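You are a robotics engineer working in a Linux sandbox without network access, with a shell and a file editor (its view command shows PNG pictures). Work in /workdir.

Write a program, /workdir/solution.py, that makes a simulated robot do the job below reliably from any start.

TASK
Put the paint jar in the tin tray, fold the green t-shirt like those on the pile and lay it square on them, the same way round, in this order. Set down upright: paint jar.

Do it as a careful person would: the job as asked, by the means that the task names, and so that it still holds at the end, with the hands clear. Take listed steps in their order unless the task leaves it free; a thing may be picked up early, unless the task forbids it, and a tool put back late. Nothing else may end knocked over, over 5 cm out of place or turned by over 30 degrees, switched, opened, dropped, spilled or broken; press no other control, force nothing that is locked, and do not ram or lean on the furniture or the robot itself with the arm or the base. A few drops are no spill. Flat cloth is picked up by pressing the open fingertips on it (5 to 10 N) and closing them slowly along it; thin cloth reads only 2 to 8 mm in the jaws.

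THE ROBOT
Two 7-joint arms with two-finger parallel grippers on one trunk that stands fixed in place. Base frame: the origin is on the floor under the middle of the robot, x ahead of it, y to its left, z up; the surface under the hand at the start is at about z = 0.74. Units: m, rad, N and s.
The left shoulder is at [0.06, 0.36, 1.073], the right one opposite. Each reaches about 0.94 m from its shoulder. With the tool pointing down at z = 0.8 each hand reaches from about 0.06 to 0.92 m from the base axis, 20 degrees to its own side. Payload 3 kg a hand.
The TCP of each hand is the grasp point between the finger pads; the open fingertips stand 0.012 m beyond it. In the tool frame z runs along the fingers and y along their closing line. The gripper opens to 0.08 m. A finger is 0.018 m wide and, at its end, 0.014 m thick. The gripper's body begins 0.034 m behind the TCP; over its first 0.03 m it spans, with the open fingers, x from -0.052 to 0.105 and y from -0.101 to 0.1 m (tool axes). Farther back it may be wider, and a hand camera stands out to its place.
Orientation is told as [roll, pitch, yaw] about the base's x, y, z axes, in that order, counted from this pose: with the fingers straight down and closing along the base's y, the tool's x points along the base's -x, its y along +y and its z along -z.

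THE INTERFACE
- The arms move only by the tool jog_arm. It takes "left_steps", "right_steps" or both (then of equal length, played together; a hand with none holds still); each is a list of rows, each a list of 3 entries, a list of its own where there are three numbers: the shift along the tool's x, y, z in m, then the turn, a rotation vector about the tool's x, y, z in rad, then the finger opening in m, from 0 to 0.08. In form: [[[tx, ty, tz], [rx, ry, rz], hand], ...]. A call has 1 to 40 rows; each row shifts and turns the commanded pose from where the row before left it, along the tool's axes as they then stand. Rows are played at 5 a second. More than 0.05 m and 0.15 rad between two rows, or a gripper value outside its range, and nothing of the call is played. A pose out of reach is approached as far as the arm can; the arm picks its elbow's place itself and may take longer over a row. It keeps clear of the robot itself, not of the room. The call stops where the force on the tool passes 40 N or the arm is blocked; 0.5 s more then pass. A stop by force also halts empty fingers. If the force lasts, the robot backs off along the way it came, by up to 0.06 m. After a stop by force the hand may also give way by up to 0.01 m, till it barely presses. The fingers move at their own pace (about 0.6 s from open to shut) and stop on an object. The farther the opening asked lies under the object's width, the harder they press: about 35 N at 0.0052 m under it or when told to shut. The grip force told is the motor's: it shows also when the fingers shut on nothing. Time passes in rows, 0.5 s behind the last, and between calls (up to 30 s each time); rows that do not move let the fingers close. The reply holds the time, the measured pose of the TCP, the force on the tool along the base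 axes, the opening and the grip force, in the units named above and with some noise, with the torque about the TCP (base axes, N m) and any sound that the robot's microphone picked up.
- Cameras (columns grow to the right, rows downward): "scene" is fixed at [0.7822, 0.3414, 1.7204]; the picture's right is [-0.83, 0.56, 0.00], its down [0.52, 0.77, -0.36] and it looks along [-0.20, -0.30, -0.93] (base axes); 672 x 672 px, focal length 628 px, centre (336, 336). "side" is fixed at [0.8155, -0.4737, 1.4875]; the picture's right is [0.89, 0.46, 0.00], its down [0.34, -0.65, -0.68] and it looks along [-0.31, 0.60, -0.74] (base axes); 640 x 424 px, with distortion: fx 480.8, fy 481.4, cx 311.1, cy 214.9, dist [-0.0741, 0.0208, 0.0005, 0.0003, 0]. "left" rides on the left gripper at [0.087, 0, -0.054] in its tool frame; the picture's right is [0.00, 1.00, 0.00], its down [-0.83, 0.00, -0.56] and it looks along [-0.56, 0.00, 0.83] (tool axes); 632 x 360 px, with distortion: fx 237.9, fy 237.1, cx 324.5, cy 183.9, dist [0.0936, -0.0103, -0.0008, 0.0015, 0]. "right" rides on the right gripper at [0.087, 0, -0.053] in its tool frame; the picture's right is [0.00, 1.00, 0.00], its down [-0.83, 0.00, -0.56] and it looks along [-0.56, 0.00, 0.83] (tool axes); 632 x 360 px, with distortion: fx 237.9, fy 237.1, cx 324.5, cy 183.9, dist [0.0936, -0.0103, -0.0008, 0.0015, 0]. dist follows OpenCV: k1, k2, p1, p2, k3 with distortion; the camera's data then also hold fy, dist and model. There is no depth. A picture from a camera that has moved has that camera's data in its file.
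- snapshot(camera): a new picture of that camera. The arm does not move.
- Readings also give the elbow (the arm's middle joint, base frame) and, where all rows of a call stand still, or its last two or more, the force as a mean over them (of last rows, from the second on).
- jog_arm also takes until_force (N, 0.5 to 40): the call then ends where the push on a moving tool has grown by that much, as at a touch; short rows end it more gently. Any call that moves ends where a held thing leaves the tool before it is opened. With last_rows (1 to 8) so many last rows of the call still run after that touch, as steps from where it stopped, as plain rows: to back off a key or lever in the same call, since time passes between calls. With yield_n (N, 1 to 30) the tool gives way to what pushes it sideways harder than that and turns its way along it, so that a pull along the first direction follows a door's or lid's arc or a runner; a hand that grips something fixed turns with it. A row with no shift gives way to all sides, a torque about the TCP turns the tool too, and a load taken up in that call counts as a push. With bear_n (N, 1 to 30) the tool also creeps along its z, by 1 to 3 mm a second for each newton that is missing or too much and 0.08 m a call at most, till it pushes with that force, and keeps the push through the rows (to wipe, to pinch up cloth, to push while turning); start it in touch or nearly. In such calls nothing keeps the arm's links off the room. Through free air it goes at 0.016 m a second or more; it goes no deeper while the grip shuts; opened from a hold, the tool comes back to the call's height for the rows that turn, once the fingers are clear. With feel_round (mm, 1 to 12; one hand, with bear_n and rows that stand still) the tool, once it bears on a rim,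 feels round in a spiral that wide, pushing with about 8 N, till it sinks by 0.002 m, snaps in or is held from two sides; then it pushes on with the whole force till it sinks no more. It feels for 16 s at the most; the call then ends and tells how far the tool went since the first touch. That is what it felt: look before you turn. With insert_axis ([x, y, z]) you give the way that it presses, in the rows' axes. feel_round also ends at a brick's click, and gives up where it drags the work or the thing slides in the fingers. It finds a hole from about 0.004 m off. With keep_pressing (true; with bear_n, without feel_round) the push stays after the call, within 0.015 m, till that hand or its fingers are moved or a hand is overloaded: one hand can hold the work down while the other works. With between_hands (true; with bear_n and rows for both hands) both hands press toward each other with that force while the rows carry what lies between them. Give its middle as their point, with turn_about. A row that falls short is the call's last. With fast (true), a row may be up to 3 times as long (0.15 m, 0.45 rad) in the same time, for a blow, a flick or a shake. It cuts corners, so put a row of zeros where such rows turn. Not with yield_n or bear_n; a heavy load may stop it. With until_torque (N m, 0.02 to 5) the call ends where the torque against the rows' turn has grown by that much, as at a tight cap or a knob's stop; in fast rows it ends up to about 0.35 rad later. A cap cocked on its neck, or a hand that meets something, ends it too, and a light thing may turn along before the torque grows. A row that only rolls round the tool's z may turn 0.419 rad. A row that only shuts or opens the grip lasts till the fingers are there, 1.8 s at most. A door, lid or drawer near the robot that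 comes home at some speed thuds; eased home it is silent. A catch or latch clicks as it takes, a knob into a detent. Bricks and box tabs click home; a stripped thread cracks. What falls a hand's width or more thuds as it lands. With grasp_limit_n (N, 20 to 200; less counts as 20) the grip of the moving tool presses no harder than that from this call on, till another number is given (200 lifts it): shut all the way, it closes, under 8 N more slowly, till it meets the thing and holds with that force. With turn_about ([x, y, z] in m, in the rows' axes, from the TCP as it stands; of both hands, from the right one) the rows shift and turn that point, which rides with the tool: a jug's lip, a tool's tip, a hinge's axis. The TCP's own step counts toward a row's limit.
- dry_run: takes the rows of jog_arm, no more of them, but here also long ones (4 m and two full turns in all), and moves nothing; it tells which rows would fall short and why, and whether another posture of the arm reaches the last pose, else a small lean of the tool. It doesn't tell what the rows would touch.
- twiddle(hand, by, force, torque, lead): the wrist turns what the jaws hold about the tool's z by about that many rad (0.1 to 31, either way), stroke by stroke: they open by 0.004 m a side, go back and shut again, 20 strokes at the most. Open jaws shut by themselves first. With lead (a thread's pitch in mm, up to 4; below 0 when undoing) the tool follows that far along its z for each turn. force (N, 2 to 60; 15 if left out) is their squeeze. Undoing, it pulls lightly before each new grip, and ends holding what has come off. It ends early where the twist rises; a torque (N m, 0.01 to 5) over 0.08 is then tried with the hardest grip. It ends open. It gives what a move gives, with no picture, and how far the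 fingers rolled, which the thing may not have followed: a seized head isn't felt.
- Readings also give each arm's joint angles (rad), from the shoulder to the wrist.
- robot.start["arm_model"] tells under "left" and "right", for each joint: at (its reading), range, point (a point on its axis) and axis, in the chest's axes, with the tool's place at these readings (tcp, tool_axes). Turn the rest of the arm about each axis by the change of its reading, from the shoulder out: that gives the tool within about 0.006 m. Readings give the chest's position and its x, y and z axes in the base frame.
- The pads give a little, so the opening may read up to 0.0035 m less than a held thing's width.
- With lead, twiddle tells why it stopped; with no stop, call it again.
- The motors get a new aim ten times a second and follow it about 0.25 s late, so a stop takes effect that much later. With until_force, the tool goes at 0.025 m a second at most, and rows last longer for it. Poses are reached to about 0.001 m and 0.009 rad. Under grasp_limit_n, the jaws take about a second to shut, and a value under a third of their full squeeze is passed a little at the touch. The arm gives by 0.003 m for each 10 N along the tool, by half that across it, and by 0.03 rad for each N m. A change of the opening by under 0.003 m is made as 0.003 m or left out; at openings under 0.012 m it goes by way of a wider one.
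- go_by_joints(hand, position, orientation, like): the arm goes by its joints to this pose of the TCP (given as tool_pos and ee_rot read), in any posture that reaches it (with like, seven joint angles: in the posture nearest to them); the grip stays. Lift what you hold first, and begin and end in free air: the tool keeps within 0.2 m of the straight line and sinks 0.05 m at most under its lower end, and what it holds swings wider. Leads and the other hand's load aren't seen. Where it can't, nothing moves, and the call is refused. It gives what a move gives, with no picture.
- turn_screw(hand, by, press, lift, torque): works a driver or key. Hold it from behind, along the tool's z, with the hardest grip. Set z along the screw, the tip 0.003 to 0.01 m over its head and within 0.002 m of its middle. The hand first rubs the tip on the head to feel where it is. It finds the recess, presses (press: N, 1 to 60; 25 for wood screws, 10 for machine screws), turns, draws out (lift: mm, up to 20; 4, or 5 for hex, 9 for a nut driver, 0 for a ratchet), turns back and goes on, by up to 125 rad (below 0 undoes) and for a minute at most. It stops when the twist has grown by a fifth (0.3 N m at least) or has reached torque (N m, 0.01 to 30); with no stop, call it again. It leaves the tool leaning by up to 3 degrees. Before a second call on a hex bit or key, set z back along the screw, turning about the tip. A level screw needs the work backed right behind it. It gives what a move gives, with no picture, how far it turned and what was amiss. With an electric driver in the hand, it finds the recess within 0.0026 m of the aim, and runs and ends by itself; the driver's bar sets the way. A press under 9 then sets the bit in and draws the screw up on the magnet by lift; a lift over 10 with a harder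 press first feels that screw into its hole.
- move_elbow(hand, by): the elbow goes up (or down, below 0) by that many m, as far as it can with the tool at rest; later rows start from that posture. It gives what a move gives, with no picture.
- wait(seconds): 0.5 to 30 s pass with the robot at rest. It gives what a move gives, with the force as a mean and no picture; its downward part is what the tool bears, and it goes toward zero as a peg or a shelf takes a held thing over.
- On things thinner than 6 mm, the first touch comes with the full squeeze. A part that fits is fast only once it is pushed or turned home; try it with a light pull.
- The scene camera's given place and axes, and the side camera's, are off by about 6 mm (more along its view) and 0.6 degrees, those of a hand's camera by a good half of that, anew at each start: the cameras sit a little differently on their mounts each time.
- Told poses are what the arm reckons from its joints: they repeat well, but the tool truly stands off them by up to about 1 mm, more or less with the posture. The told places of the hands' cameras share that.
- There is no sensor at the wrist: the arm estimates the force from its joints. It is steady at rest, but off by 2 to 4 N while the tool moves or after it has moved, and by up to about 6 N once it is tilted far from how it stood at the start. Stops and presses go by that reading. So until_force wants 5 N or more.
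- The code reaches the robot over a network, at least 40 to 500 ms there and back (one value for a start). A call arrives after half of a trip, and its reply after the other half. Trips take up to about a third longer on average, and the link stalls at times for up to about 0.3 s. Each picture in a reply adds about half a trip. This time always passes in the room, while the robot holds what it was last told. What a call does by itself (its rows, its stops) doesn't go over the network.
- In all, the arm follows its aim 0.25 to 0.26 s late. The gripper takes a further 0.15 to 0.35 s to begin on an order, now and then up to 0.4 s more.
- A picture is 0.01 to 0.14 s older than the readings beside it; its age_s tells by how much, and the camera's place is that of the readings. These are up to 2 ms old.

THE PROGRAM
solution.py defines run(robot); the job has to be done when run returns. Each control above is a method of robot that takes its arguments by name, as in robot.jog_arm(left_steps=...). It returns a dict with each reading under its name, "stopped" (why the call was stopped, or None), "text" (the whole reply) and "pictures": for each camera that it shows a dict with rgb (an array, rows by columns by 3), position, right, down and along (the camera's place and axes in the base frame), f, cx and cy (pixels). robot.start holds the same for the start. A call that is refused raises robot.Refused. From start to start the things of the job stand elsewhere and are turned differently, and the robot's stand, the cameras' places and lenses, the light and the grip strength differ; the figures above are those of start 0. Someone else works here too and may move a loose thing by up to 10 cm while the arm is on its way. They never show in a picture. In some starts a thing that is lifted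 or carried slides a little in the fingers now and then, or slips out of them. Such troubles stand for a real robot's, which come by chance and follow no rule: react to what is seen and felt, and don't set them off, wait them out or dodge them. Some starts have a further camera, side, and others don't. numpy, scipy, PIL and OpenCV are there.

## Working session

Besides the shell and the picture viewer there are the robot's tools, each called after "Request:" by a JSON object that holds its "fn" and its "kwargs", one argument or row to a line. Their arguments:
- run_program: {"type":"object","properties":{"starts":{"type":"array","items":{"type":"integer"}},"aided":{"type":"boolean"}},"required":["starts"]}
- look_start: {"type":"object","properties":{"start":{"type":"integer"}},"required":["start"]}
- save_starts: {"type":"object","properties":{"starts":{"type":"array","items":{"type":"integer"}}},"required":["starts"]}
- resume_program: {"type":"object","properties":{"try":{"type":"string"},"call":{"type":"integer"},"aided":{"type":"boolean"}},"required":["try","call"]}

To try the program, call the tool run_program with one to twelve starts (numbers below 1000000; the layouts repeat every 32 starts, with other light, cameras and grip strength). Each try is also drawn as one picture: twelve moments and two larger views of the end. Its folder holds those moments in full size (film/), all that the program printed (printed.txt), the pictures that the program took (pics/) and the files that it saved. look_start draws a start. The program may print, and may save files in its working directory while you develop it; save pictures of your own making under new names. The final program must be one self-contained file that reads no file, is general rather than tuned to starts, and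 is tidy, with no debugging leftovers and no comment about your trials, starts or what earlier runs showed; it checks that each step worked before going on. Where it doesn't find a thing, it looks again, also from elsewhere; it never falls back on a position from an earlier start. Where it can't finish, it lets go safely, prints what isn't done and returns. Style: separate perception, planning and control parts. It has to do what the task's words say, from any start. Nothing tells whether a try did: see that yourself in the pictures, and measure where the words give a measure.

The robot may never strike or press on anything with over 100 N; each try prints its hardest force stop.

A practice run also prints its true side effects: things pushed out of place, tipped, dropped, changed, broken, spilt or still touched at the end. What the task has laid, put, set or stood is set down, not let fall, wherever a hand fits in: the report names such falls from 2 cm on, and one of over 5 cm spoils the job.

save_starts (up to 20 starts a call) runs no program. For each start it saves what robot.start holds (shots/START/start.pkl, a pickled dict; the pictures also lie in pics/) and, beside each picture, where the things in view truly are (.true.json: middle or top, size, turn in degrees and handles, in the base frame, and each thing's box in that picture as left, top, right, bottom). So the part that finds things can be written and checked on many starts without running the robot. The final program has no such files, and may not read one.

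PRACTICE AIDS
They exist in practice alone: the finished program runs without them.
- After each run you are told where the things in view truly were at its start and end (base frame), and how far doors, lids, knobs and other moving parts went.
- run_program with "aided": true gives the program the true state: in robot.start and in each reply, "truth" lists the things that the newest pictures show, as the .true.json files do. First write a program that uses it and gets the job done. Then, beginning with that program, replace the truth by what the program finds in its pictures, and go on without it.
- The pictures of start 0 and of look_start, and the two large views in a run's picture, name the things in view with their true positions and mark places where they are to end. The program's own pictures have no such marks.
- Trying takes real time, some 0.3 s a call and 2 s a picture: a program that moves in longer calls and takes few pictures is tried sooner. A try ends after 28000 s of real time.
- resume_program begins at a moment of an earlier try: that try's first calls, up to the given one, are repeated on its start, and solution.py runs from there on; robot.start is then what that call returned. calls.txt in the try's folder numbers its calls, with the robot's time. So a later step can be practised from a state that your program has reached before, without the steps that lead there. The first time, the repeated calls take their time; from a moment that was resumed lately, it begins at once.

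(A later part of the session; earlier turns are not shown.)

```bash
cd /workdir && cat dev/common2.py
```

```text
def shut(c, h, shift):
    p, R = c.pose(h)
    c.play({h: [(p + shift * t, R, 0.0) for t in (0.1, 0.6, 1.0, 1.0)]}, bear_n=7)

def about(axis, a):
    return Rot.from_rotvec(np.asarray(axis) * a).as_matrix()

def lean(d, a):
    """rotation that makes a downward tool point along d by a"""
    return about(np.cross(d, UP), a)

def fold(c, h, F, sgn, uc=0.35, ve=0.2525, depth=0.024, roll0=0.06, roll1=0.15, hend=0.014, vf=0.098, hk=0.33, du=0.012, bu=-0.015, n=14, gap=0.006, pitch=0.0, pitch1=0.0):
    inward = -sgn * F.v
    R0_ = tool_rot(F.yaw)
    rot = lambda t: lean(inward, roll0 - (roll0 + roll1) * t) @ lean(F.u, pitch + (pitch1 - pitch) * t) @ R0_
    vc = ve - depth; w = depth + gap
    p = F.at(uc, sgn * (vc + w / 2), ZT + 0.005) - F.u * 0.003 * np.sin(pitch) + UP * 0.009 * np.sin(abs(pitch))
    c.go(h, (p + 0.05 * UP, rot(0), w), (p,))
    press(c, [h], rows=3)
    shut(c, h, inward * w / 2)
    w0 = c.last[h + "_width"]
    p0, _ = c.pose(h)
    r = vc - vf
    p1 = F.at(uc + du, sgn * (vf - r), ZT + hend + 0.005 * (sgn > 0))
    rows = []
    for k in range(1, n + 1):
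        a = np.pi * k / n; t = (1 - np.cos(a)) / 2; b = np.sin(a)
        rows.append((p0 + t * (p1 - p0) + UP * hk * r * b + F.u * bu * b, rot(k / n), 0.0))
    c.play({h: rows})
    w1 = c.last[h + "_width"]
    letgo(c, h, inward)
    return w0, w1

def letgo(c, h, onward, w=0.03, slide=0.015):
    p1, Rb = c.pose(h)
    c.play({h: [(p1 + onward * slide * t, Rb, w) for t in (0.05, 0.1, 0.4, 1.0)] + [(p1 + onward * (slide + z / 2) + UP * z, Rb, w) for z in (0.01, 0.03, 0.06)]})

def frame_view(pic, F, z, u0, u1, v0, v1, res=0.001):
    U, V = np.meshgrid(np.arange(u0, u1, res), np.arange(v0, v1, res), indexing="ij")
    P = F.o + U[..., None] * F.u + V[..., None] * F.v + z * UP
    uv = np.nan_to_num(project(pic, P), nan=-10).astype(np.float32)
    im = cv2.remap(pic["rgb"], uv[..., 0], uv[..., 1], cv2.INTER_LINEAR).astype(np.float32) + 4
    m = ((im[..., 1] - im[..., 0]) / (im[..., 1] + im[..., 0]) > 0.0).astype(np.uint8)
    m &= (im.sum(-1) > 40).astype(np.uint8)
    m = cv2.morphologyEx(m, cv2.MORPH_OPEN, np.ones((5, 5)))
    n, lab, st, _ = cv2.connectedComponentsWithStats(m)
    return lab == 1 + np.argmax(st[1:, 4]), U[:, 0], V[0]

def strip(pic, F, z=0.746, ua=0.03, ub=0.40, u0=-0.04):
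    m, us, vs = frame_view(pic, F, z, u0, 0.5, -0.2, 0.2)
    rows = [i for i in range(len(us)) if ua < us[i] < ub and m[i].any()]
    lo = np.array([vs[m[i]].min() for i in rows]); hi = np.array([vs[m[i]].max() for i in rows]); u = us[rows]
    a, b = np.polyfit(u, (lo + hi) / 2, 1)
    cols = [j for j in range(len(vs)) if abs(vs[j] - b) < 0.03]
    h = np.median([us[m[:, j]].min() for j in cols])
    G = Frame(F.at(h, b + a * h), F.yaw + np.arctan(a))
    top = us[m.any(1)].max() - h
    return G, (hi - lo)[:30].mean(), (hi - lo)[-30:].mean(), top

def top(c, F, tag, u=0.18, z=1.14, h="right"):
    c.go(h, (F.at(u, 0, z), tool_rot(F.yaw, 0.35), 0.08))
    pic = c.snap(h, tag)
    return pic

def half2(c, F, d=1, hk=0.6, uend=0.40, hend=0.028, depth=0.026, roll0=0.03, roll1=0.25, n=18, a=0.25, vg=0.072, xmax=0.66, u0=0.0, dv=0.0):
    w = depth + 0.008; U = d * F.u
    S = {"left": 1, "right": -1}
    rot = lambda h, t: lean(U, roll0 - (roll0 + roll1) * t) @ lean(-S[h] * F.v, a) @ tool_rot(F.yaw - S[h] * np.pi / 2)
    p = {h: F.at(u0 + d * (depth - w / 2), s * vg, ZT + 0.012) for h, s in S.items()}
    c.through({h: [(p[h] + 0.12 * UP + s * 0.08 * F.v + 0.1 * U, rot(h, 0), w), (p[h] + 0.03 * UP,), (p[h],)] for h, s in S.items()})
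    press(c, list(S), rows=5)
    c.play({h: [(c.pose(h)[0] + U * w / 2 * t, c.pose(h)[1], 0.0) for t in (0.1, 0.6, 1.0, 1.0)] for h in S}, bear_n=7)
    w0 = [c.last[h + "_width"] for h in S]
    D = max(0.0, F.at(uend, 0)[0] - xmax) if d > 0 else 0.0
    G = Frame(F.at(-D, 0), F.yaw)
    p0 = {h: c.pose(h)[0] - D * F.u + 0.012 * UP for h, s in S.items()}
    c.through({h: [(c.pose(h)[0] + 0.012 * UP,), (p0[h],)] for h, s in S.items()}, step=0.015)
    span = abs(uend - u0) - depth; rows = {h: [] for h in S}
    for k in range(1, n + 1):
        an = np.pi * k / n; t = (1 - np.cos(an)) / 2
        for h, s in S.items():
            p1 = p0[h] + U * span + dv * F.v; p1[2] = ZT + hend
            rows[h].append((p0[h] + t * (p1 - p0[h]) + UP * hk * span / 2 * np.sin(an), rot(h, k / n), 0.0))
    c.play(rows)
    rows = {}
    for h, s in S.items():
        p1, Rb = c.pose(h)
        rows[h] = [(p1 + U * 0.015 * t, Rb, 0.034) for t in (0.05, 0.1, 0.4, 1.0)] + [(p1 + U * (0.015 + z / 3) + UP * z, Rb, 0.034) for z in (0.01, 0.03, 0.06)]
    c.play(rows)
    c.through({"left": [([0.55, 0.1, 0.95],), ([0.55, 0.25, 1.0], tool_rot(0))], "right": [(G.at(0.3, -0.15, 0.95),), (G.at(0.27, -0.1, 1.05), tool_rot(G.yaw))]})
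    return G, w0

def hangcarry(c, G, P, L, d=1, depth=0.035, a0=0.15, a1=1.0, a2=0.15, over=0.02, hk=1.0, zend=0.812, early=0.0, fix=0.025):
    """G: origin at the fold edge's middle, u into the packet; d: +1 if u points away from the robot"""
    h = "left"; w = depth + 0.008
    yaw = G.yaw if d > 0 else G.yaw - np.pi
    R = tool_rot(yaw - np.pi / 2); Rn = tool_rot(P.yaw + np.pi / 2)
    p = G.at(depth - w / 2, 0, ZT + 0.022)
    c.go(h, (p + 0.08 * UP, lean(G.u, a0) @ R, w), (p,))
    press(c, [h], rows=6)
    shut(c, h, G.u * w / 2)
    w0 = c.last["left_width"]
    p0, _ = c.pose(h)
    c.go(h, (p0 + UP * 0.04,), (p0 + UP * 0.12 + G.u * 0.01,), (p0 + UP * 0.25 + [-0.02, 0.03, 0], lean([1, 0, 0], early) @ R), step=0.03)
    r = L - depth + 0.012
    stop = P.at(-0.1145 + depth + fix - 0.005, 0, zend)
    tip = stop * [1, 1, 0] + P.u * (r + over - 0.04 * np.sin(a1))
    q = tip + UP * (0.782 + r + 0.06)
    c.go(h, ((c.pose(h)[0] + q) / 2, lean(P.u, a1 / 3) @ tool_rot((yaw + P.yaw) / 2)), (q, lean(P.u, a1) @ Rn))
    c.snap("side", "s3")
    rows = []; n = 16
    for k in range(n + 1):
        a = np.pi / 2 * k / n
        rows.append((tip + (stop - tip) * [1, 1, 0] * np.sin(a) + UP * (stop[2] + hk * (0.782 + r - stop[2]) * np.cos(a)), lean(P.u, a1 + (a2 - a1) * np.sin(a)) @ Rn, 0.0))
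    c.go(h, rows[0]); c.play({h: rows[1:]})
    letgo(c, h, -P.u, w=0.04, slide=0.02)
    return w0

def spread(c, P, u, w0=0.03, force=5):
    h = "left"; R = tool_rot(P.yaw)
    c.go(h, (P.at(u, 0, 0.87), R, w0), (P.at(u, 0, 0.812),))
    press(c, [h], n=force, rows=5)
    p, _ = c.pose(h)
    c.play({h: [(p, R, 0.08)] * 1})
    c.go(h, (p + UP * 0.06,))
    return p[2]

def page(c, G, P, length, edge_v, depth=0.045, gap=0.008, a0=0.0, a1=0.9, a2=0.5, du=0.0, W=0.19, zend=0.815, over=0.015, wrel=0.04, n=16, hk=1.0, force=7, scoop=0.0, keep=1.0):
    h = "left"; w = depth + gap
    inward = -G.v; edge = G.at(length / 2 + du, edge_v); R = tool_rot(G.yaw)
    trail = P.v; end = P.at(du, -W / 2); Rn = tool_rot(P.yaw)
    p = edge + inward * (depth - w / 2) + UP * (ZT + 0.018)
    c.go(h, (p + 0.08 * UP, lean(inward, a0) @ R, w), (p,))
    press(c, [h], n=force, rows=7)
    p, Q = c.pose(h); zp = p[2]
    if scoop:
        A = p + Q[:, 2] * 0.012 - Q[:, 1] * w / 2
        for g, a in ((w - 0.012, a0 + (scoop - a0) * 0.25), (w - 0.024, a0 + (scoop - a0) * 0.6), (0.0, scoop)):
            Q2 = lean(inward, a) @ R; q = A - Q2[:, 2] * 0.012 + Q2[:, 1] * max(g, 0.008) / 2
            p, Q = c.pose(h); rv = Rot.from_matrix(Q.T @ Q2).as_rotvec()
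            c.play({h: [(p + (q - p) * t, Q @ Rot.from_rotvec(rv * t).as_matrix(), g) for t in ((0.3, 1.0) if g else (0.1, 0.6, 1.0, 1.0))]}, bear_n=force)
    else:
        c.play({h: [(p + inward * keep * (w / 2 - 0.004) * t, Q, 0.0) for t in (0.1, 0.6, 1.0, 1.0)]}, bear_n=force)
    w0 = c.last[h + "_width"]
    p0, _ = c.pose(h)
    r = W - depth + 0.02
    c.go(h, (p0 + UP * 0.04,), (p0 + UP * 0.1, R), step=0.025)
    c.snap("side", "s1")
    stop = end + trail * (depth - 0.012 * np.sin(a2) - 0.008) + UP * zend
    tip = stop * [1, 1, 0] + trail * (r + over - 0.03 * np.sin(a1) - 0.008)
    q = tip + UP * (0.782 + r + 0.04)
    c.go(h, (p0 + UP * (r + 0.04) + [-0.02, 0.03, 0], R), (q - trail * 0.12, lean(trail, a1) @ Rn), (q,), step=0.03)
    c.snap("side", "s3")
    rows = []
    for k in range(n + 1):
        a = np.pi / 2 * k / n
        rows.append((tip + (stop - tip) * [1, 1, 0] * np.sin(a) + UP * (stop[2] + hk * (0.782 + r - zend) * np.cos(a)), lean(trail, a1 + (a2 - a1) * k / n) @ Rn, 0.0))
    c.go(h, rows[0]); c.play({h: rows[1:]})
    w1 = c.last[h + "_width"]
    p1, Rb = c.pose(h); back = -Rb[:, 2] * 0.5 - trail * 0.6
    c.play({h: [(p1 + back * t, Rb, wrel) for t in (0.0, 0.002, 0.008, 0.02, 0.04, 0.06, 0.09)]})
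    return round(float(zp), 4), w0, w1

def jar_aided(c, truth):
    j = np.array(thing(truth, "paint jar")[0]["centre"])
    t = np.array(thing(truth, "tin tray", "top")[0]["top"])
    R = tool_rot(0)
    c.go("left", ([j[0] - 0.04, j[1], 0.9], R, 0.075), step=0.045); c.snap("left")
    j = np.array((thing(c.truth, "paint jar") or [dict(centre=j)])[0]["centre"])
    c.go("left", ([j[0], j[1], 0.83],), ([j[0], j[1], 0.772],), ([j[0], j[1], 0.772], R, 0.0), step=0.045)
    c.go("left", ([j[0], j[1], 0.805],), ([t[0], t[1], 0.805],), ([t[0], t[1], 0.777],), step=0.03)
    c.go("left", ([t[0], t[1], 0.777], R, 0.07))
    c.go("left", ([t[0], t[1], 0.87],), ([0.55, 0.33, 1.0],))

def jar_aided(c, truth):
    j = np.array(thing(truth, "paint jar")[0]["centre"])
    t = np.array(thing(truth, "tin tray", "top")[0]["top"])
    R = tool_rot(0)
    for z, back in ((0.9, 0.04), (0.84, 0.0), (0.84, 0.0)):
        c.go("left", ([j[0] - back, j[1], z], R, 0.075), step=0.045); c.snap("left")
        j2 = np.array((thing(c.truth, "paint jar") or [dict(centre=j)])[0]["centre"]); moved = np.linalg.norm(j2 - j); j = j2
        if not back and moved < 0.004: break
    c.go("left", ([j[0], j[1], 0.772],), ([j[0], j[1], 0.772], R, 0.0), step=0.045)
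    c.go("left", ([j[0], j[1], 0.805],), ([t[0], t[1], 0.805],), ([t[0], t[1], 0.777],), step=0.03)
    c.go("left", ([t[0], t[1], 0.777], R, 0.07))
    c.go("left", ([t[0], t[1], 0.87],), ([0.55, 0.33, 1.0],))

def corner(c, G, P, length, edge_v, depth=0.05, gap=0.008, a0=0.12, a1=0.5, a2=0.5, W=0.19, zend=0.812, over=0.015, wrel=0.035, n=18, hk=1.0, force=7, th=0.72, snaps=True):
    h = "left"; w = depth + gap
    d = unit(G.yaw - th); R = tool_rot(G.yaw - th + np.pi / 2)
    trail = unit(P.yaw + th); Rn = tool_rot(P.yaw + th - np.pi / 2)
    p = G.at(0, edge_v) + d * (depth - w / 2) + UP * (ZT + 0.018)
    c.go(h, (p + 0.08 * UP, lean(d, a0) @ R, w), (p,))
    press(c, [h], n=force, rows=7)
    p, Q = c.pose(h); zp = p[2]
    c.play({h: [(p + d * (w / 2 - 0.004) * t, Q, 0.0) for t in (0.1, 0.6, 1.0, 1.0)]}, bear_n=force)
    w0 = c.last[h + "_width"]
    p0, _ = c.pose(h)
    r = np.hypot(W, length - 0.02) - depth + 0.015
    c.go(h, (p0 + UP * 0.04,), (p0 + UP * 0.12 + d * 0.01, R), step=0.03)
    if snaps: c.snap("side", "s1")
    stop = P.at(-0.1145, -W / 2) + trail * (depth - 0.012 * np.sin(a2) - 0.008) + UP * zend
    tip = stop * [1, 1, 0] + trail * (r + over - 0.03 * np.sin(a1) - 0.008)
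    q = tip + UP * (0.782 + r + 0.035)
    top_ = p0 + UP * (r + 0.04) + d * 0.03
    c.go(h, (top_, R), (q - trail * 0.08, lean(trail, a1) @ Rn), (q,), step=0.03, turn=0.1)
    if snaps: c.snap("side", "s3")
    rows = []
    for k in range(n + 1):
        a = np.pi / 2 * k / n
        rows.append((tip + (stop - tip) * [1, 1, 0] * (hk * np.sin(a) + (1 - hk) * k / n) + UP * (stop[2] + (0.782 + r - zend) * (hk * np.cos(a) + (1 - hk) * (1 - k / n))), lean(trail, a1 + (a2 - a1) * k / n) @ Rn, 0.0))
    c.go(h, rows[0]); c.play({h: rows[1:n // 2 + 2]})
    if snaps: c.snap("side", "s4")
    c.play({h: rows[n // 2 + 2:]})
    if snaps: c.snap("side", "s5")
    w1 = c.last[h + "_width"]
    p1, Rb = c.pose(h); back = -Rb[:, 2] * 0.5 - trail * 0.6
    c.play({h: [(p1 + back * t, Rb, wrel) for t in (0.0, 0.002, 0.008, 0.02, 0.04, 0.06, 0.09)]})
    return round(float(zp), 4), w0, w1

SHOULDER = {"left": np.array([0.06, 0.36, 1.073]), "right": np.array([0.06, -0.36, 1.073])}
BODY = np.array([[x, y, z] for z in (-0.034, -0.07) for x, y in ((0.035, 0.101), (0.035, -0.101), (-0.035, 0.101), (-0.035, -0.101), (0.105, 0.03), (0.105, -0.03))])
def stretch(h, p, R):
    a = p - 0.207 * R[:, 2] - SHOULDER[h]; ax = a @ R[:, 2]
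    return np.hypot(np.sqrt(max(a @ a - ax * ax, 0)) - 0.088, ax)

def dry(c, paths):
    rows = {}
    for h, path in paths.items():
        p, R = c.pose(h); out = []
        for q, Q, *_ in path:
            out.append([(R.T @ (q - p)).tolist(), Rot.from_matrix(R.T @ Q).as_rotvec().tolist(), 0.02])
            p, R = q, Q
        rows[h + "_steps"] = out
    return c.r.dry_run(**rows)["text"]

def page2(c, G, P, length, ev, wall, depth=0.04, gap=0.008, a0=0.12, e=0.35, a2=(0.3, 0.5), W=0.19, zend=0.812, over=0.012, wrel=0.035, n=14, hk=0.8, un=0.024, ufar=0.04, du=0.008, force=7, rel='wipe', dv=0.011):
    w = depth + gap; H = ("left", "right")
    U = {"left": length - ufar, "right": un}; E = {"left": 0.0, "right": e}; A2 = dict(zip(H, a2))
    rot = lambda h, F, a: lean(F.v, a) @ lean(F.u, E[h]) @ tool_rot(F.yaw)
    p = {h: G.at(U[h] - 0.012 * np.sin(E[h]), ev(U[h]) - depth + w / 2, ZT + 0.02) for h in H}
    c.through({"left": [(p["left"] + 0.13 * UP + 0.08 * G.v, rot("left", G, -a0), w), (p["left"] + 0.04 * UP,), (p["left"],)],
               "right": [(p["right"] + 0.13 * UP - 0.04 * G.u - 0.08 * G.v, rot("right", G, -a0), w), (p["right"] + 0.04 * UP,), (p["right"],)]})
    press(c, H, n=force, rows=7)
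    c.play({h: [(c.pose(h)[0] - G.v * (w / 2 - 0.004) * t, c.pose(h)[1], 0.0) for t in (0.1, 0.6, 1.0, 1.0)] for h in H}, bear_n=force)
    w0 = [c.last[h + "_width"] for h in H]
    p0 = {h: c.pose(h)[0] for h in H}
    r = W - depth + 0.02
    Up = {h: U[h] - 0.012 * np.sin(E[h]) - 0.1145 + du for h in H}
    stop = {h: P.at(Up[h], -W / 2 + depth - 0.012 * np.sin(A2[h]) - 0.008 + dv, zend) for h in H}
    vtop = lambda a: -W / 2 + depth - 0.016 + dv + r + over - 0.03 * np.sin(a)
    ztop = 0.782 + r
    A1 = {}
    for a in np.arange(0.2, 1.31, 0.05):
        A1["left"] = a
        if (P.at(Up["left"], vtop(a)) + BODY @ rot("left", P, a).T)[:, 1].max() < wall: break
    for a in np.arange(0.6, 1.31, 0.05):
        A1["right"] = a
        if stretch("right", P.at(Up["right"], vtop(a), ztop), rot("right", P, a)) < 0.70: break
    tip = {h: P.at(Up[h], vtop(A1[h]), ztop) for h in H}
    mid = {"left": 0.0, "right": 0.5}
    goals = {h: [(p0[h] + UP * 0.04,), (p0[h] + UP * 0.11 - G.v * 0.01, rot(h, G, 0.0)), (p0[h] + UP * (r + 0.06), rot(h, G, mid[h] / 2)),
                 (tip[h] - P.v * 0.16 + UP * 0.04, rot(h, P, mid[h])), (tip[h] + UP * 0.035, rot(h, P, A1[h]))] for h in H}
    rows = {h: [] for h in H}
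    for k in range(n + 1):
        a = np.pi / 2 * k / n; s = hk * np.sin(a) + (1 - hk) * k / n; d = hk * (1 - np.cos(a)) + (1 - hk) * k / n
        for h in H:
            rows[h].append((tip[h] + (stop[h] - tip[h]) * [s, s, d], rot(h, P, A1[h] + (A2[h] - A1[h]) * s), 0.0))
    print("leans", [round(float(a), 2) for a in A1.values()], dry(c, {h: goals[h][1:] + rows[h][::3] + rows[h][-1:] for h in H}))
    c.through(goals, step=0.03, turn=0.1)
    c.snap("side", "s3") if "side" in c.r.start["pictures"] else c.snap("scene", "s3")
    c.through({h: [rows[h][0]] for h in H}); c.play({h: rows[h][1:] for h in H})
    c.snap("side", "s5") if "side" in c.r.start["pictures"] else c.snap("scene", "s5")
    w1 = [c.last[h + "_width"] for h in H]
    out = {}
    for h in H:
        p1, Rb = c.pose(h); back = -Rb[:, 2] * 0.5 - P.v * 0.6
        if rel == 'wipe': out[h] = [(p1, Rb, 0.02)] + [(p1 - P.v * s + UP * z, Rb, 0.035) for s, z in ((0.004, 0), (0.012, 0), (0.025, 0), (0.04, 0), (0.055, 0.005), (0.07, 0.02), (0.08, 0.05))]
        else: out[h] = [(p1, Rb, 0.02)] + [(p1 + back * t, Rb, 0.03) for t in (0.005, 0.012, 0.025, 0.04, 0.06, 0.09)]
    c.play(out)
    c.through({"left": [(c.pose("left")[0] + UP * 0.08,)], "right": [(c.pose("right")[0] + [0, -0.3, 0.1], tool_rot(0))]})
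    return w0, w1

def half3(c, F, uend=0.395, hend=0.028, depth=0.026, roll0=0.03, roll1=0.25, n=12, a=0.3, vg=0.072, reach=0.73, high=0.15, take=0.069):
    w = depth + 0.008; U = F.u
    S = {"left": 1, "right": -1}
    rot = lambda h, t: lean(U, roll0 - (roll0 + roll1) * t) @ lean(-S[h] * F.v, a) @ tool_rot(F.yaw - S[h] * np.pi / 2)
    p = {h: F.at(depth - w / 2, s * vg, ZT + 0.012) for h, s in S.items()}
    c.through({h: [(p[h] + 0.12 * UP + s * 0.08 * F.v + 0.1 * U, rot(h, 0), w), (p[h] + 0.03 * UP,), (p[h],)] for h, s in S.items()})
    press(c, list(S), rows=5)
    c.play({h: [(c.pose(h)[0] + U * w / 2 * t, c.pose(h)[1], 0.0) for t in (0.1, 0.6, 1.0, 1.0)] for h in S}, bear_n=7)
    w0 = [c.last[h + "_width"] for h in S]
    D = 0.0
    while np.linalg.norm((F.at(uend - 0.01 - D, 0.08) - SHOULDER["left"])[:2]) > reach and D < 0.25: D += 0.005
    G = Frame(F.at(-D, 0), F.yaw)
    p0 = {h: c.pose(h)[0] for h in S}
    apex = {h: p0[h] + (take - D) * U + high * UP for h in S}
    c.through({h: [(p0[h] + 0.02 * UP,), (apex[h], rot(h, 1.0))] for h in S}, step=0.02)
    rows = {h: [] for h in S}
    for k in range(1, n + 1):
        an = np.pi / 2 * k / n
        for h in S:
            p1 = p0[h] + U * (uend - depth - D); p1[2] = ZT + hend
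            rows[h].append((apex[h] + (p1 - apex[h]) * [np.sin(an), np.sin(an), 1 - np.cos(an)], rot(h, 1.0), 0.0))
    c.play(rows)
    rows = {}
    for h, s in S.items():
        p1, Rb = c.pose(h)
        rows[h] = [(p1 + U * 0.015 * t, Rb, 0.034) for t in (0.05, 0.1, 0.4, 1.0)] + [(p1 + U * (0.015 + z / 3) + UP * z, Rb, 0.034) for z in (0.01, 0.03, 0.06)]
    c.play(rows)
    c.through({"left": [([0.55, 0.1, 0.95],), ([0.55, 0.25, 1.0], tool_rot(0))], "right": [(G.at(0.3, -0.15, 0.95),), (G.at(0.27, -0.1, 1.05), tool_rot(G.yaw))]})
    return G, (round(D, 3), w0)

def need_pitch(F, lim=0.705):
    for a in np.arange(0, 0.41, 0.02):
        if stretch("right", F.at(0.35, 0.243, 0.755), lean(F.u, a) @ lean(-F.v, 0.06) @ tool_rot(F.yaw)) < lim: return a
    return 1.0

def draw_in(c, F, front, force=5):
    room = (min(F.at(0, 0.1665)[0], F.at(0, -0.1665)[0]) - front - 0.012) / np.cos(F.yaw)
    D = 0.0
    while need_pitch(Frame(F.at(-D, 0), F.yaw)) > (0.0 if D < room else 0.34): D += 0.005
    if D < 0.02 and need_pitch(F) < 0.3: return F
    S = {"left": 1, "right": -1}; R = tool_rot(F.yaw); u = 0.03 + max(0, D - room)
    c.through({h: [(F.at(u, s * 0.115, 0.85), R, 0.075), (F.at(u, s * 0.115, ZT + 0.008),)] for h, s in S.items()})
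    press(c, list(S), n=force, rows=4)
    n = int(D / 0.012) + 1
    c.play({h: [(c.pose(h)[0] - F.u * D * (k + 1) / n, c.pose(h)[1], 0.075) for k in range(n)] for h in S}, bear_n=force)
    c.through({"left": [(c.pose("left")[0] + UP * 0.05,), ([0.5, 0.33, 1.0],)], "right": [(c.pose("right")[0] + UP * 0.05,), (F.at(0.1, -0.1, 1.0),)]})
    top(c, Frame(F.at(-D, 0), F.yaw), "strip0")
    G = truth_frame(c.truth)
    print("drawn %.3f room %.3f went" % (D, room), ((F.o - G.o) @ F.u).round(3), ((F.o - G.o) @ F.v).round(3), round(G.yaw - F.yaw, 3))
    return G

def need_pitch(F, lim=0.70, at=(0.33, 0.205)):
    for a in np.arange(0, 0.41, 0.02):
        if stretch("right", F.at(*at, 0.755), lean(F.u, a) @ tool_rot(F.yaw)) < lim: return a
    return 1.0

def fold2(c, F, sgn, uc=0.33, vc=0.185, w=0.04, roll0=0.0, roll1=0.15, hend=0.016, vf=0.098, hk=0.5, du=0.016, bu=-0.01, n=12, pitch=0.0, force=7):
    h = "right"; inward = -sgn * F.v
    rot = lambda t: lean(inward, roll0 - (roll0 + roll1) * t) @ lean(F.u, pitch * (1 - t)) @ tool_rot(F.yaw)
    p = F.at(uc, sgn * (vc + w / 2), ZT + 0.005) - F.u * 0.003 * np.sin(pitch) + UP * 0.009 * np.sin(abs(pitch))
    c.go(h, (p + 0.05 * UP, rot(0), w), (p,))
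    f0 = c.last[h + "_wrist_force"][2]
    press(c, [h], n=force, rows=4)
    z1, f1 = c.pose(h)[0][2], c.last[h + "_wrist_force"][2]
    p, R = c.pose(h)
    c.play({h: [(p + inward * w / 2 * t, R, 0.0) for t in (0.1, 0.5, 1.0, 1.0)]}, bear_n=force)
    w0 = c.last[h + "_width"]
    p0, _ = c.pose(h)
    r = vc - vf
    p1 = F.at(uc + du, sgn * (vf - r), ZT + hend + 0.005 * (sgn > 0))
    rows = []
    for k in range(1, n + 1):
        a = np.pi * k / n; t = (1 - np.cos(a)) / 2; b = np.sin(a)
        rows.append((p0 + t * (p1 - p0) + UP * hk * r * b + F.u * bu * b, rot(k / n), 0.0))
    c.play({h: rows})
    w1 = c.last[h + "_width"]
    letgo(c, h, inward)
    return "F0 %.1f z %.4f F %.1f z %.4f w %.4f %.4f" % (f0, z1, f1, p0[2], w0, w1)

def edges(pic, F):
    m, us, vs = frame_view(pic, F, 0.746, -0.04, 0.5, -0.27, 0.27)
    return [[round(float(f(vs[m[int((u + 0.04) * 1000)]])), 3) for u in (0.02, 0.15, 0.28, 0.39)] for f in (np.max, np.min)]

def page3(c, G, P, length, ev, wall, depth=0.028, gap=0.008, a0=0.2, e=0.35, a2=(0.3, 0.8), W=0.19, hend=0.82, over=0.022, n=14, hk=0.8, un=0.024, ufar=0.04, du=0.008, force=7, rel='wide', dv=0.003, ar=1.15):
    w = depth + gap; H = ("left", "right")
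    U = {"left": length - ufar, "right": un}; E = {"left": 0.0, "right": e}; A2 = dict(zip(H, a2))
    rot = lambda h, F, a: lean(F.v, a) @ lean(F.u, E[h]) @ tool_rot(F.yaw)
    def pose(h, tip, F, a):
        R = rot(h, F, a); return tip - 0.012 * R[:, 2], R
    p = {h: G.at(U[h] - 0.012 * np.sin(E[h]), ev(U[h]) - depth + w / 2, ZT + 0.02) for h in H}
    c.through({"left": [(p["left"] + 0.13 * UP + 0.08 * G.v, rot("left", G, -a0), w), (p["left"] + 0.04 * UP,), (p["left"],)],
               "right": [(p["right"] + 0.13 * UP - 0.04 * G.u - 0.08 * G.v, rot("right", G, -a0), w), (p["right"] + 0.04 * UP,), (p["right"],)]})
    press(c, H, n=force, rows=7)
    c.play({h: [(c.pose(h)[0] - G.v * (w / 2 - 0.004) * t, c.pose(h)[1], 0.0) for t in (0.1, 0.6, 1.0, 1.0)] for h in H}, bear_n=force)
    w0 = [c.last[h + "_width"] for h in H]
    t0 = {h: c.pose(h)[0] + 0.012 * c.pose(h)[1][:, 2] for h in H}
    r = W - depth + 0.008
    Up = {h: U[h] - 0.1145 + du for h in H}
    stop = {h: P.at(Up[h], -W / 2 + depth + dv + 0.5 * (hend - 0.80), hend) for h in H}
    tip = {h: P.at(Up[h], W / 2 + over, 0.782 + r) for h in H}
    A1 = {"right": ar}
    for a in np.arange(0.0, 1.31, 0.05):
        A1["left"] = a; q, Q = pose("left", tip["left"], P, a)
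        if (q + BODY @ Q.T)[:, 1].max() < wall: break
    L1 = {"left": (0, 0, 0), "right": (0.3, 0.9, ar)}
    goals = {h: [(c.pose(h)[0] + UP * 0.04,), pose(h, t0[h] + UP * 0.11 - G.v * 0.01, G, L1[h][0]), pose(h, t0[h] + UP * (r + 0.07), G, L1[h][1]),
                 pose(h, tip[h] - P.v * 0.16 + UP * 0.04, P, L1[h][2]), pose(h, tip[h] + UP * 0.035, P, A1[h])] for h in H}
    rows = {h: [] for h in H}
    for k in range(n + 1):
        a = np.pi / 2 * k / n; s = hk * np.sin(a) + (1 - hk) * k / n; d = hk * (1 - np.cos(a)) + (1 - hk) * k / n
        for h in H:
            rows[h].append((*pose(h, tip[h] + (stop[h] - tip[h]) * [s, s, d], P, A1[h] + (A2[h] - A1[h]) * (s if h == "left" else d)), 0.0))
    print("leans", [round(float(a), 2) for a in A1.values()], "stretch %.3f" % stretch("right", *rows["right"][0][:2]), dry(c, {h: goals[h][1:] + rows[h][::3] + rows[h][-1:] for h in H}))
    el = [c.last["left_elbow"]]
    c.through({h: goals[h][:3] for h in H}, step=0.03, turn=0.12); el.append(c.last["left_elbow"])
    c.through({h: goals[h][3:] for h in H}, step=0.03, turn=0.12); el.append(c.last["left_elbow"])
    c.snap("side", "s3") if "side" in c.r.start["pictures"] else c.snap("scene", "s3")
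    c.through({h: [rows[h][0]] for h in H}); c.play({h: rows[h][1:] for h in H}); el.append(c.last["left_elbow"])
    print("elbow y", [round(x[1], 2) for x in el])
    c.snap("side", "s5") if "side" in c.r.start["pictures"] else c.snap("scene", "s5")
    w1 = [c.last[h + "_width"] for h in H]
    out = {}
    for h in H:
        p1, Rb = c.pose(h); back = -Rb[:, 2] * 0.5 - P.v * 0.6
        side = Rb[:, 1] * np.sign(Rb[:, 1] @ P.v)
        if rel == 'wide': out[h] = [(p1 + side * s, Rb, 0.06) for s in (0.0, 0.008, 0.02, 0.026)] + [(p1 + side * 0.026 + back * t, Rb, 0.06) for t in (0.01, 0.025, 0.04, 0.06, 0.09)]
        else: out[h] = [(p1, Rb, 0.02)] + [(p1 + back * t, Rb, 0.03) for t in (0.005, 0.012, 0.025, 0.04, 0.06, 0.09)]
    c.play(out)
    c.through({"left": [(c.pose("left")[0] + UP * 0.08,)], "right": [(c.pose("right")[0] + [0, -0.3, 0.1], tool_rot(0))]})
    return w0, w1

def smooth(c, P, us=(0.06, -0.05), v=-0.065, w0=0.03, stroke=0.03, force=3):
    h = "left"; R = tool_rot(P.yaw); zs = []
    for u in us:
        c.go(h, (P.at(u, v + w0 / 2 + 0.007, 0.85), R, w0), (P.at(u, v + w0 / 2 + 0.007, 0.825),))
        press(c, [h], n=force, rows=6)
        p, _ = c.pose(h); zs.append(round(float(p[2]), 4))
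        c.play({h: [(p - P.v * stroke / 2 * t, R, w0 + stroke) for t in (0.1, 0.6, 1.0, 1.0)]}, bear_n=force)
        c.go(h, (c.pose(h)[0] + UP * 0.04,))
    return zs
```

```bash
cd /workdir && cat dev/turn.py; cat dev/e21.py; cat dev/truth.py
```

```text
def wrist_bend(h, tip, tilt):
    """angle of the wrist's bending joint, elbow up, with the tool tilted away from the shoulder"""
    d = tip - SHOULDER[h]
    r = np.hypot(d[0], d[1]) - 0.219 * np.sin(tilt) - 0.088 * np.cos(tilt)
    z = d[2] + 0.219 * np.cos(tilt) - 0.088 * np.sin(tilt)
    far = np.hypot(r, z)
    fore = np.arccos(np.clip((far ** 2 + 0.393 ** 2 - 0.327 ** 2) / (2 * far * 0.393), -1, 1)) + 0.211 - np.arctan2(z, r)
    return np.pi / 2 - tilt - fore

def near_rot(tip, F, most=1.3, bend=0.12, e0=0.35):
    d = tip - SHOULDER["right"]; az = np.arctan2(d[1], d[0]) - F.yaw
    def rot(tilt):
        e = max(e0, np.arcsin(np.sin(tilt) * np.cos(az)))
        a = np.arccos(min(1.0, np.cos(tilt) / np.cos(e)))
        return lean(F.v, a) @ lean(F.u, e) @ tool_rot(F.yaw), a, e
    tilt = next((t for t in np.arange(most, 0.3, -0.02) if wrist_bend("right", tip, t) > bend), 0.3)
    while tilt < 1.2 and stretch("right", tip - 0.012 * rot(tilt)[0][:, 2], rot(tilt)[0]) > 0.70: tilt += 0.02
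    return rot(tilt)

def turn_plan(G, P, t0, U, wall, depth=0.03, W=0.19, hend=0.82, over=0.022, n=14, hk=0.8, du=0.008, dv=0.003, a2=0.7, bend=0.12, mid=1.3, a1=0.0, el=-0.3, bend2=0.12):
    H = ("left", "right"); r = W - depth + 0.008
    at = lambda tip, R: (tip - 0.012 * R[:, 2], R)
    far = lambda tip, F, a, k=1: at(tip, lean(F.v, a) @ lean(F.u, el * k) @ tool_rot(F.yaw))
    near = lambda tip, F, most=1.3: at(tip, near_rot(tip, F, most, bend)[0])
    Up = {h: U[h] - 0.1145 + du for h in H}
    stop = {h: P.at(Up[h], -W / 2 + depth + dv + 0.5 * (hend - 0.80), hend) for h in H}
    tip = {h: P.at(Up[h], W / 2 + over, 0.782 + r) for h in H}
    while stretch("right", *near(tip["right"], P)) > 0.71: tip["right"] = tip["right"] - 0.003 * P.v
    for a1 in np.arange(a1, 1.31, 0.05):
        q, Q = far(tip["left"], P, a1)
        if (q + BODY @ Q.T)[:, 1].max() < wall: break
    pts = lambda h: [t0[h] + UP * 0.11 - G.v * 0.01, t0[h] + UP * (r + 0.07), tip[h] - P.v * 0.16 + UP * 0.04, tip[h] + UP * 0.035]
    goals = {"left": [far(p, F, a, k) for p, F, a, k in zip(pts("left"), (G, G, P, P), (0, 0, 0, a1), (0, 0.3, 1, 1))],
             "right": [near(p, F, m) for p, F, m in zip(pts("right"), (G, G, P, P), (0.4, min(mid, 0.7), mid, 1.3))]}
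    rows = {h: [] for h in H}
    for k in range(n + 1):
        a = np.pi / 2 * k / n; s = hk * np.sin(a) + (1 - hk) * k / n; d = hk * (1 - np.cos(a)) + (1 - hk) * k / n
        p = {h: tip[h] + (stop[h] - tip[h]) * [s, s, d] for h in H}
        rows["left"].append((*far(p["left"], P, a1 + (a2 - a1) * s), 0.0))
        rows["right"].append((*at(p["right"], near_rot(p["right"], P, 1.3 - 0.45 * d, bend + (bend2 - bend) * d)[0]), 0.0))
    info = "a1 %.2f right top %.2f/%.2f end %.2f/%.2f st %.3f" % (a1, *near_rot(tip["right"], P, 1.3, bend)[1:], *near_rot(stop["right"], P, 0.85, bend2)[1:], stretch("right", *rows["right"][0][:2]))
    return goals, rows, info

def packet_of(n, reach=0.73):
    x, y, yaw = SHIRTS[n]; F = Frame((x, y), yaw); D = 0.0
    while np.linalg.norm((F.at(0.385 - D, 0.08) - SHOULDER["left"])[:2]) > reach and D < 0.3: D += 0.005
    return Frame(F.at(0.21 - D, 0), yaw)

def page4(c, G, P, length, ev, wall, depth=0.03, gap=0.008, a0=0.2, e=0.35, un=0.024, ufar=0.04, force=7, wide=0.06, el0=0.0, **kw):
    H = ("left", "right")
    U = {"left": length - ufar, "right": un}; E = {"left": el0, "right": e}
    rot = lambda h, F, a: lean(F.v, a) @ lean(F.u, E[h]) @ tool_rot(F.yaw)
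    ws = []
    for k in range(3):
        w = depth + gap
        p = {h: G.at(U[h] - 0.012 * np.sin(E[h]), ev(U[h]) - depth + w / 2, ZT + 0.02) for h in H}
        goals = {"left": [(p["left"] + 0.13 * UP + 0.08 * G.v, rot("left", G, -a0), w), (p["left"] + 0.03 * UP, None, w), (p["left"],)],
                 "right": [(p["right"] + 0.13 * UP - 0.04 * G.u - 0.08 * G.v, rot("right", G, -a0), w), (p["right"] + 0.03 * UP, None, w), (p["right"],)]}
        c.through({h: goals[h][k > 0:] for h in H})
        press(c, H, n=force, rows=7)
        c.play({h: [(c.pose(h)[0] - G.v * (w / 2 - 0.004) * t, c.pose(h)[1], 0.0) for t in (0.1, 0.6, 1.0, 1.0)] for h in H}, bear_n=force)
        ws.append([c.last[h + "_width"] for h in H])
        if ws[-1][0] > 0.0045 or k == 2: break
        c.play({h: [(c.pose(h)[0] + G.v * (w / 2 - 0.004) * t, c.pose(h)[1], w) for t in (0.1, 0.6, 1.0, 1.0)] + [(c.pose(h)[0] + G.v * w / 2 + 0.03 * UP, c.pose(h)[1], w)] for h in H})
        depth += 0.008
    t0 = {h: c.pose(h)[0] + 0.012 * c.pose(h)[1][:, 2] for h in H}
    goals, rows, info = turn_plan(G, P, t0, U, wall, depth=depth, **kw)
    cam = "side" if "side" in c.r.start["pictures"] else "scene"
    c.through({h: [(c.pose(h)[0] + UP * 0.04,)] + goals[h] for h in H}, step=0.03, turn=0.12); el = [c.last["left_elbow"][1]]
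    c.through({h: rows[h] for h in H}, step=0.048, turn=0.145); el.append(c.last["left_elbow"][1])
    c.snap(cam, "s5")
    out = {}
    for h in H:
        p1, Rb = c.pose(h); back = -Rb[:, 2] * 0.5 - P.v * 0.6
        side = Rb[:, 1] * np.sign(Rb[:, 1] @ P.v) * (wide / 2 - 0.004)
        out[h] = [(p1 + side * s, Rb, wide) for s in (0.0, 0.3, 0.8, 1.0)] + [(p1 + side + back * t, Rb, wide) for t in (0.01, 0.025, 0.04, 0.06, 0.09)]
    c.play(out)
    c.through({"left": [(c.pose("left")[0] + UP * 0.08,), (None,)], "right": [(c.pose("right")[0] + [0.03, -0.12, 0.03],), ([0.5, -0.15, 0.95], tool_rot(0))]})
    return info, np.round(el, 2), ws

def turn_plan2(G, P, t0, U, wall, depth=0.03, W=0.18, hend=0.818, over=0.022, du=0.004, dv=0.008, a2=0.7, bend=0.12, path=((0.82, 1.0),), el=None):
    H = ("left", "right"); r = W - depth + 0.008
    at = lambda tip, R: (tip - 0.012 * R[:, 2], R)
    far = lambda tip, F, a, k=1: at(tip, lean(F.v, a) @ lean(F.u, E * k) @ tool_rot(F.yaw))
    near = lambda tip, F, most=1.3: at(tip, near_rot(tip, F, most, bend)[0])
    Up = {h: U[h] - 0.1145 + du for h in H}
    stop = {h: P.at(Up[h], -W / 2 + depth + dv + 0.5 * (hend - 0.80), hend) for h in H}
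    tip = {h: P.at(Up[h], W / 2 + over, 0.782 + r) for h in H}
    while stretch("right", *near(tip["right"], P)) > 0.71: tip["right"] = tip["right"] - 0.003 * P.v
    for E in (0.0, -0.3) if el is None else (el,):
        for a1 in np.arange(0, 1.31, 0.05):
            q, Q = far(tip["left"], P, a1)
            if (q + BODY @ Q.T)[:, 1].max() < wall: break
        if a1 < 0.3: break
    pts = lambda h: [t0[h] + UP * 0.085 - G.v * 0.05, t0[h] + UP * (r + 0.07) - G.v * 0.03, tip[h] - P.v * 0.16 + UP * 0.04, tip[h] + UP * 0.035]
    goals = {"left": [far(p, F, a, k) for p, F, a, k in zip(pts("left"), (G, G, P, P), (-0.2, 0, 0, a1), (0, 0.3, 1, 1))],
             "right": [near(p, F, m) for p, F, m in zip(pts("right"), (G, G, P, P), (0.3, 0.7, 1.3, 1.3))]}
    knots = np.array([(0, 0), *path, (1, 1)], float); arc = np.r_[0, np.cumsum(np.linalg.norm(np.diff(knots, axis=0), axis=1))]
    rows = {h: [] for h in H}
    for x in np.linspace(0, arc[-1], 16):
        s, d = np.interp(x, arc, knots[:, 0]), np.interp(x, arc, knots[:, 1])
        p = {h: tip[h] + (stop[h] - tip[h]) * [s, s, d] for h in H}
        rows["left"].append((*far(p["left"], P, a1 + (a2 - a1) * s), 0.0))
        rows["right"].append((*near(p["right"], P, 1.3 - 0.45 * d), 0.0))
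    return goals, rows, "a1 %.2f" % a1

def page5(c, G, P, length, ev, wall, depth=0.032, gap=0.008, a0=0.2, e=0.35, un=0.024, ufar=0.045, force=7, wide=0.04, **kw):
    H = ("left", "right")
    U = {"left": length - ufar, "right": un}; E = {"left": 0.0, "right": e}
    rot = lambda h, F, a: lean(F.v, a) @ lean(F.u, E[h]) @ tool_rot(F.yaw)
    w = depth + gap
    p = {h: G.at(U[h] - 0.012 * np.sin(E[h]), ev(U[h]) - depth + w / 2, ZT + 0.02) for h in H}
    c.through({"left": [(p["left"] + 0.13 * UP + 0.08 * G.v, rot("left", G, -a0), w), (p["left"] + 0.03 * UP, None, w), (p["left"],)],
               "right": [(p["right"] + 0.13 * UP - 0.04 * G.u - 0.08 * G.v, rot("right", G, -a0), w), (p["right"] + 0.03 * UP, None, w), (p["right"],)]})
    press(c, H, n=force, rows=7)
    c.play({h: [(c.pose(h)[0] - G.v * (w / 2 - 0.004) * t, c.pose(h)[1], 0.0) for t in (0.1, 0.6, 1.0, 1.0)] for h in H}, bear_n=force)
    ws = [c.last[h + "_width"] for h in H]
    t0 = {h: c.pose(h)[0] + 0.012 * c.pose(h)[1][:, 2] for h in H}
    goals, rows, info = turn_plan2(G, P, t0, U, wall, depth=depth, **kw)
    cam = "side" if "side" in c.r.start["pictures"] else "scene"
    c.through({h: [(c.pose(h)[0] + UP * 0.03 - 0.005 * G.v,)] + goals[h][:1] for h in H}, step=0.03, turn=0.12)
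    c.snap("left", "peel"); pickle.dump((G.o, G.yaw, length, ev(U["left"])), open("peel_frame.pkl", "wb"))
    c.through({h: goals[h][1:] for h in H}, step=0.03, turn=0.12); el = [c.last["left_elbow"][1]]
    c.through({h: rows[h] for h in H}, step=0.048, turn=0.145); el.append(c.last["left_elbow"][1])
    c.snap(cam, "s5")
    out = {}
    for h in H:
        p1, Rb = c.pose(h); back = -Rb[:, 2] * 0.4 - P.v * 0.7
        out[h] = [(p1 + back * t, Rb, wide) for t in (0.0, 0.0, 0.003, 0.012, 0.025, 0.04, 0.06, 0.09)]
    c.play(out)
    c.through({"left": [(c.pose("left")[0] + UP * 0.06,), (P.at(0, 0, 1.05), tool_rot(P.yaw))], "right": [(c.pose("right")[0] + [0.02, -0.05, 0.0],), ([0.56, -0.05, 0.88], tool_rot(0))]})
    return info, np.round(el, 2), ws

def smooth2(c, P, spots, force=6):
    h = "left"; zs = []
    for (u, v), (du, dv), w0, hold, stroke in spots:
        d = du * P.u + dv * P.v; R = tool_rot(P.yaw + (np.pi / 2 if du else 0))
        p = P.at(u, v) - d * (w0 / 2 + 0.007)
        c.go(h, (p + 0.85 * UP, R, w0), (p + 0.825 * UP,))
        press(c, [h], n=force, rows=6)
        p, _ = c.pose(h); zs.append(round(float(p[2]), 4))
        c.play({h: [(p + d * stroke / 2 * hold * t, R, w0 + stroke) for t in (0.1, 0.6, 1.0, 1.0)]}, bear_n=force)
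        c.go(h, (c.pose(h)[0] + UP * 0.04,))
    return zs

VAR = {0: dict(), 2: dict(dv=-0.005), 3: dict(hend=0.83, dv=-0.008), 7: dict(dv=-0.005, over=0.035), 13: dict(bend2=-0.05, dv=-0.003), 16: dict(hend=0.81, a2=0.6),
       17: dict(depth=0.036, dv=-0.005), 22: dict(depth=0.036, hend=0.83, dv=-0.012, over=0.035), 26: dict(a2=0.9, dv=-0.003), 29: dict(el0=-0.2), 1: dict(a2=0.4, dv=-0.003), 25: dict(dv=-0.012, over=0.04, wide=0.075)}
def run(robot):
    c = Ctl(robot); truth = robot.start["truth"]; n = start_id(robot)
    F = truth_frame(truth); v = VAR[n]
    t = max(thing(truth, "folded green t-shirt"), key=lambda t: t["centre"][2])
    P = Frame(t["centre"], np.radians(t["yaw"] + 90))
    jar_aided(c, truth)
    F = draw_in(c, F, FRONTS[n % 32]); pitch = min(0.4, need_pitch(F))
    ws = [fold2(c, F, sgn, du=0.008, pitch=pitch * (sgn > 0))[-13:] for sgn in (-1, 1)]
    G, wh0, wt0, ln = strip(top(c, F, "strip"), F)
    G, wsh = half3(c, G, vg=min(0.072, wh0 / 2 - 0.02))
    pic = top(c, G, "packet", u=0.27, z=1.08)
    H, wh, wt, ln = strip(pic, G, z=0.75, ua=0.26, ub=0.40, u0=0.1)
    def ev(u):
        m, us, vs = frame_view(pic, H, 0.748, u - 0.01, u + 0.01, -0.2, 0.2)
        return vs[m.any(0)].max()
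    pickle.dump((G.o, G.yaw, P.o, P.yaw), open("frame.pkl", "wb"))
    print(v, "pitch %.2f strip %.3f %.3f packet w %.3f %.3f len %.3f" % (pitch, wh0, wt0, wh, wt, ln), ws, wsh)
    print(page4(c, H, P, ln, ev, EDGES[n % 32], **v))
    top(c, P, "pile", u=-0.04, z=1.05, h="left")
    print(smooth(c, P, force=6))
    top(c, P, "pile2", u=-0.04, z=1.05, h="left")
import json, numpy as np
def things(n):
    T=[]
    for c in ('scene','side','left','right'):
        try: T+=json.load(open(f'/workdir/shots/{n}/pics/000_{c}.true.json'))['things']
        except FileNotFoundError: pass
    return T
def shirt(n):
    sh=[t for t in things(n) if t['name']=='green t-shirt'][0]; c=np.array(sh['own_corners']); o=(c[0]+c[1])/2; d=(c[2]+c[3])/2-o
    return o[:2], np.arctan2(d[1],d[0])
def pile(n):
    p=max([t for t in things(n) if t['name']=='folded green t-shirt'],key=lambda t:t['centre'][2])
    return np.array(p['centre'][:2]), np.radians(p['yaw']+90)
def jar(n): return np.array([t for t in things(n) if t['name']=='paint jar'][0]['centre'][:2])
def tray(n):
    t=[t for t in things(n) if t['name']=='tin tray' and 'top' in t][0]
    return np.array(t['top'][:2]), np.radians(t['yaw'])
```

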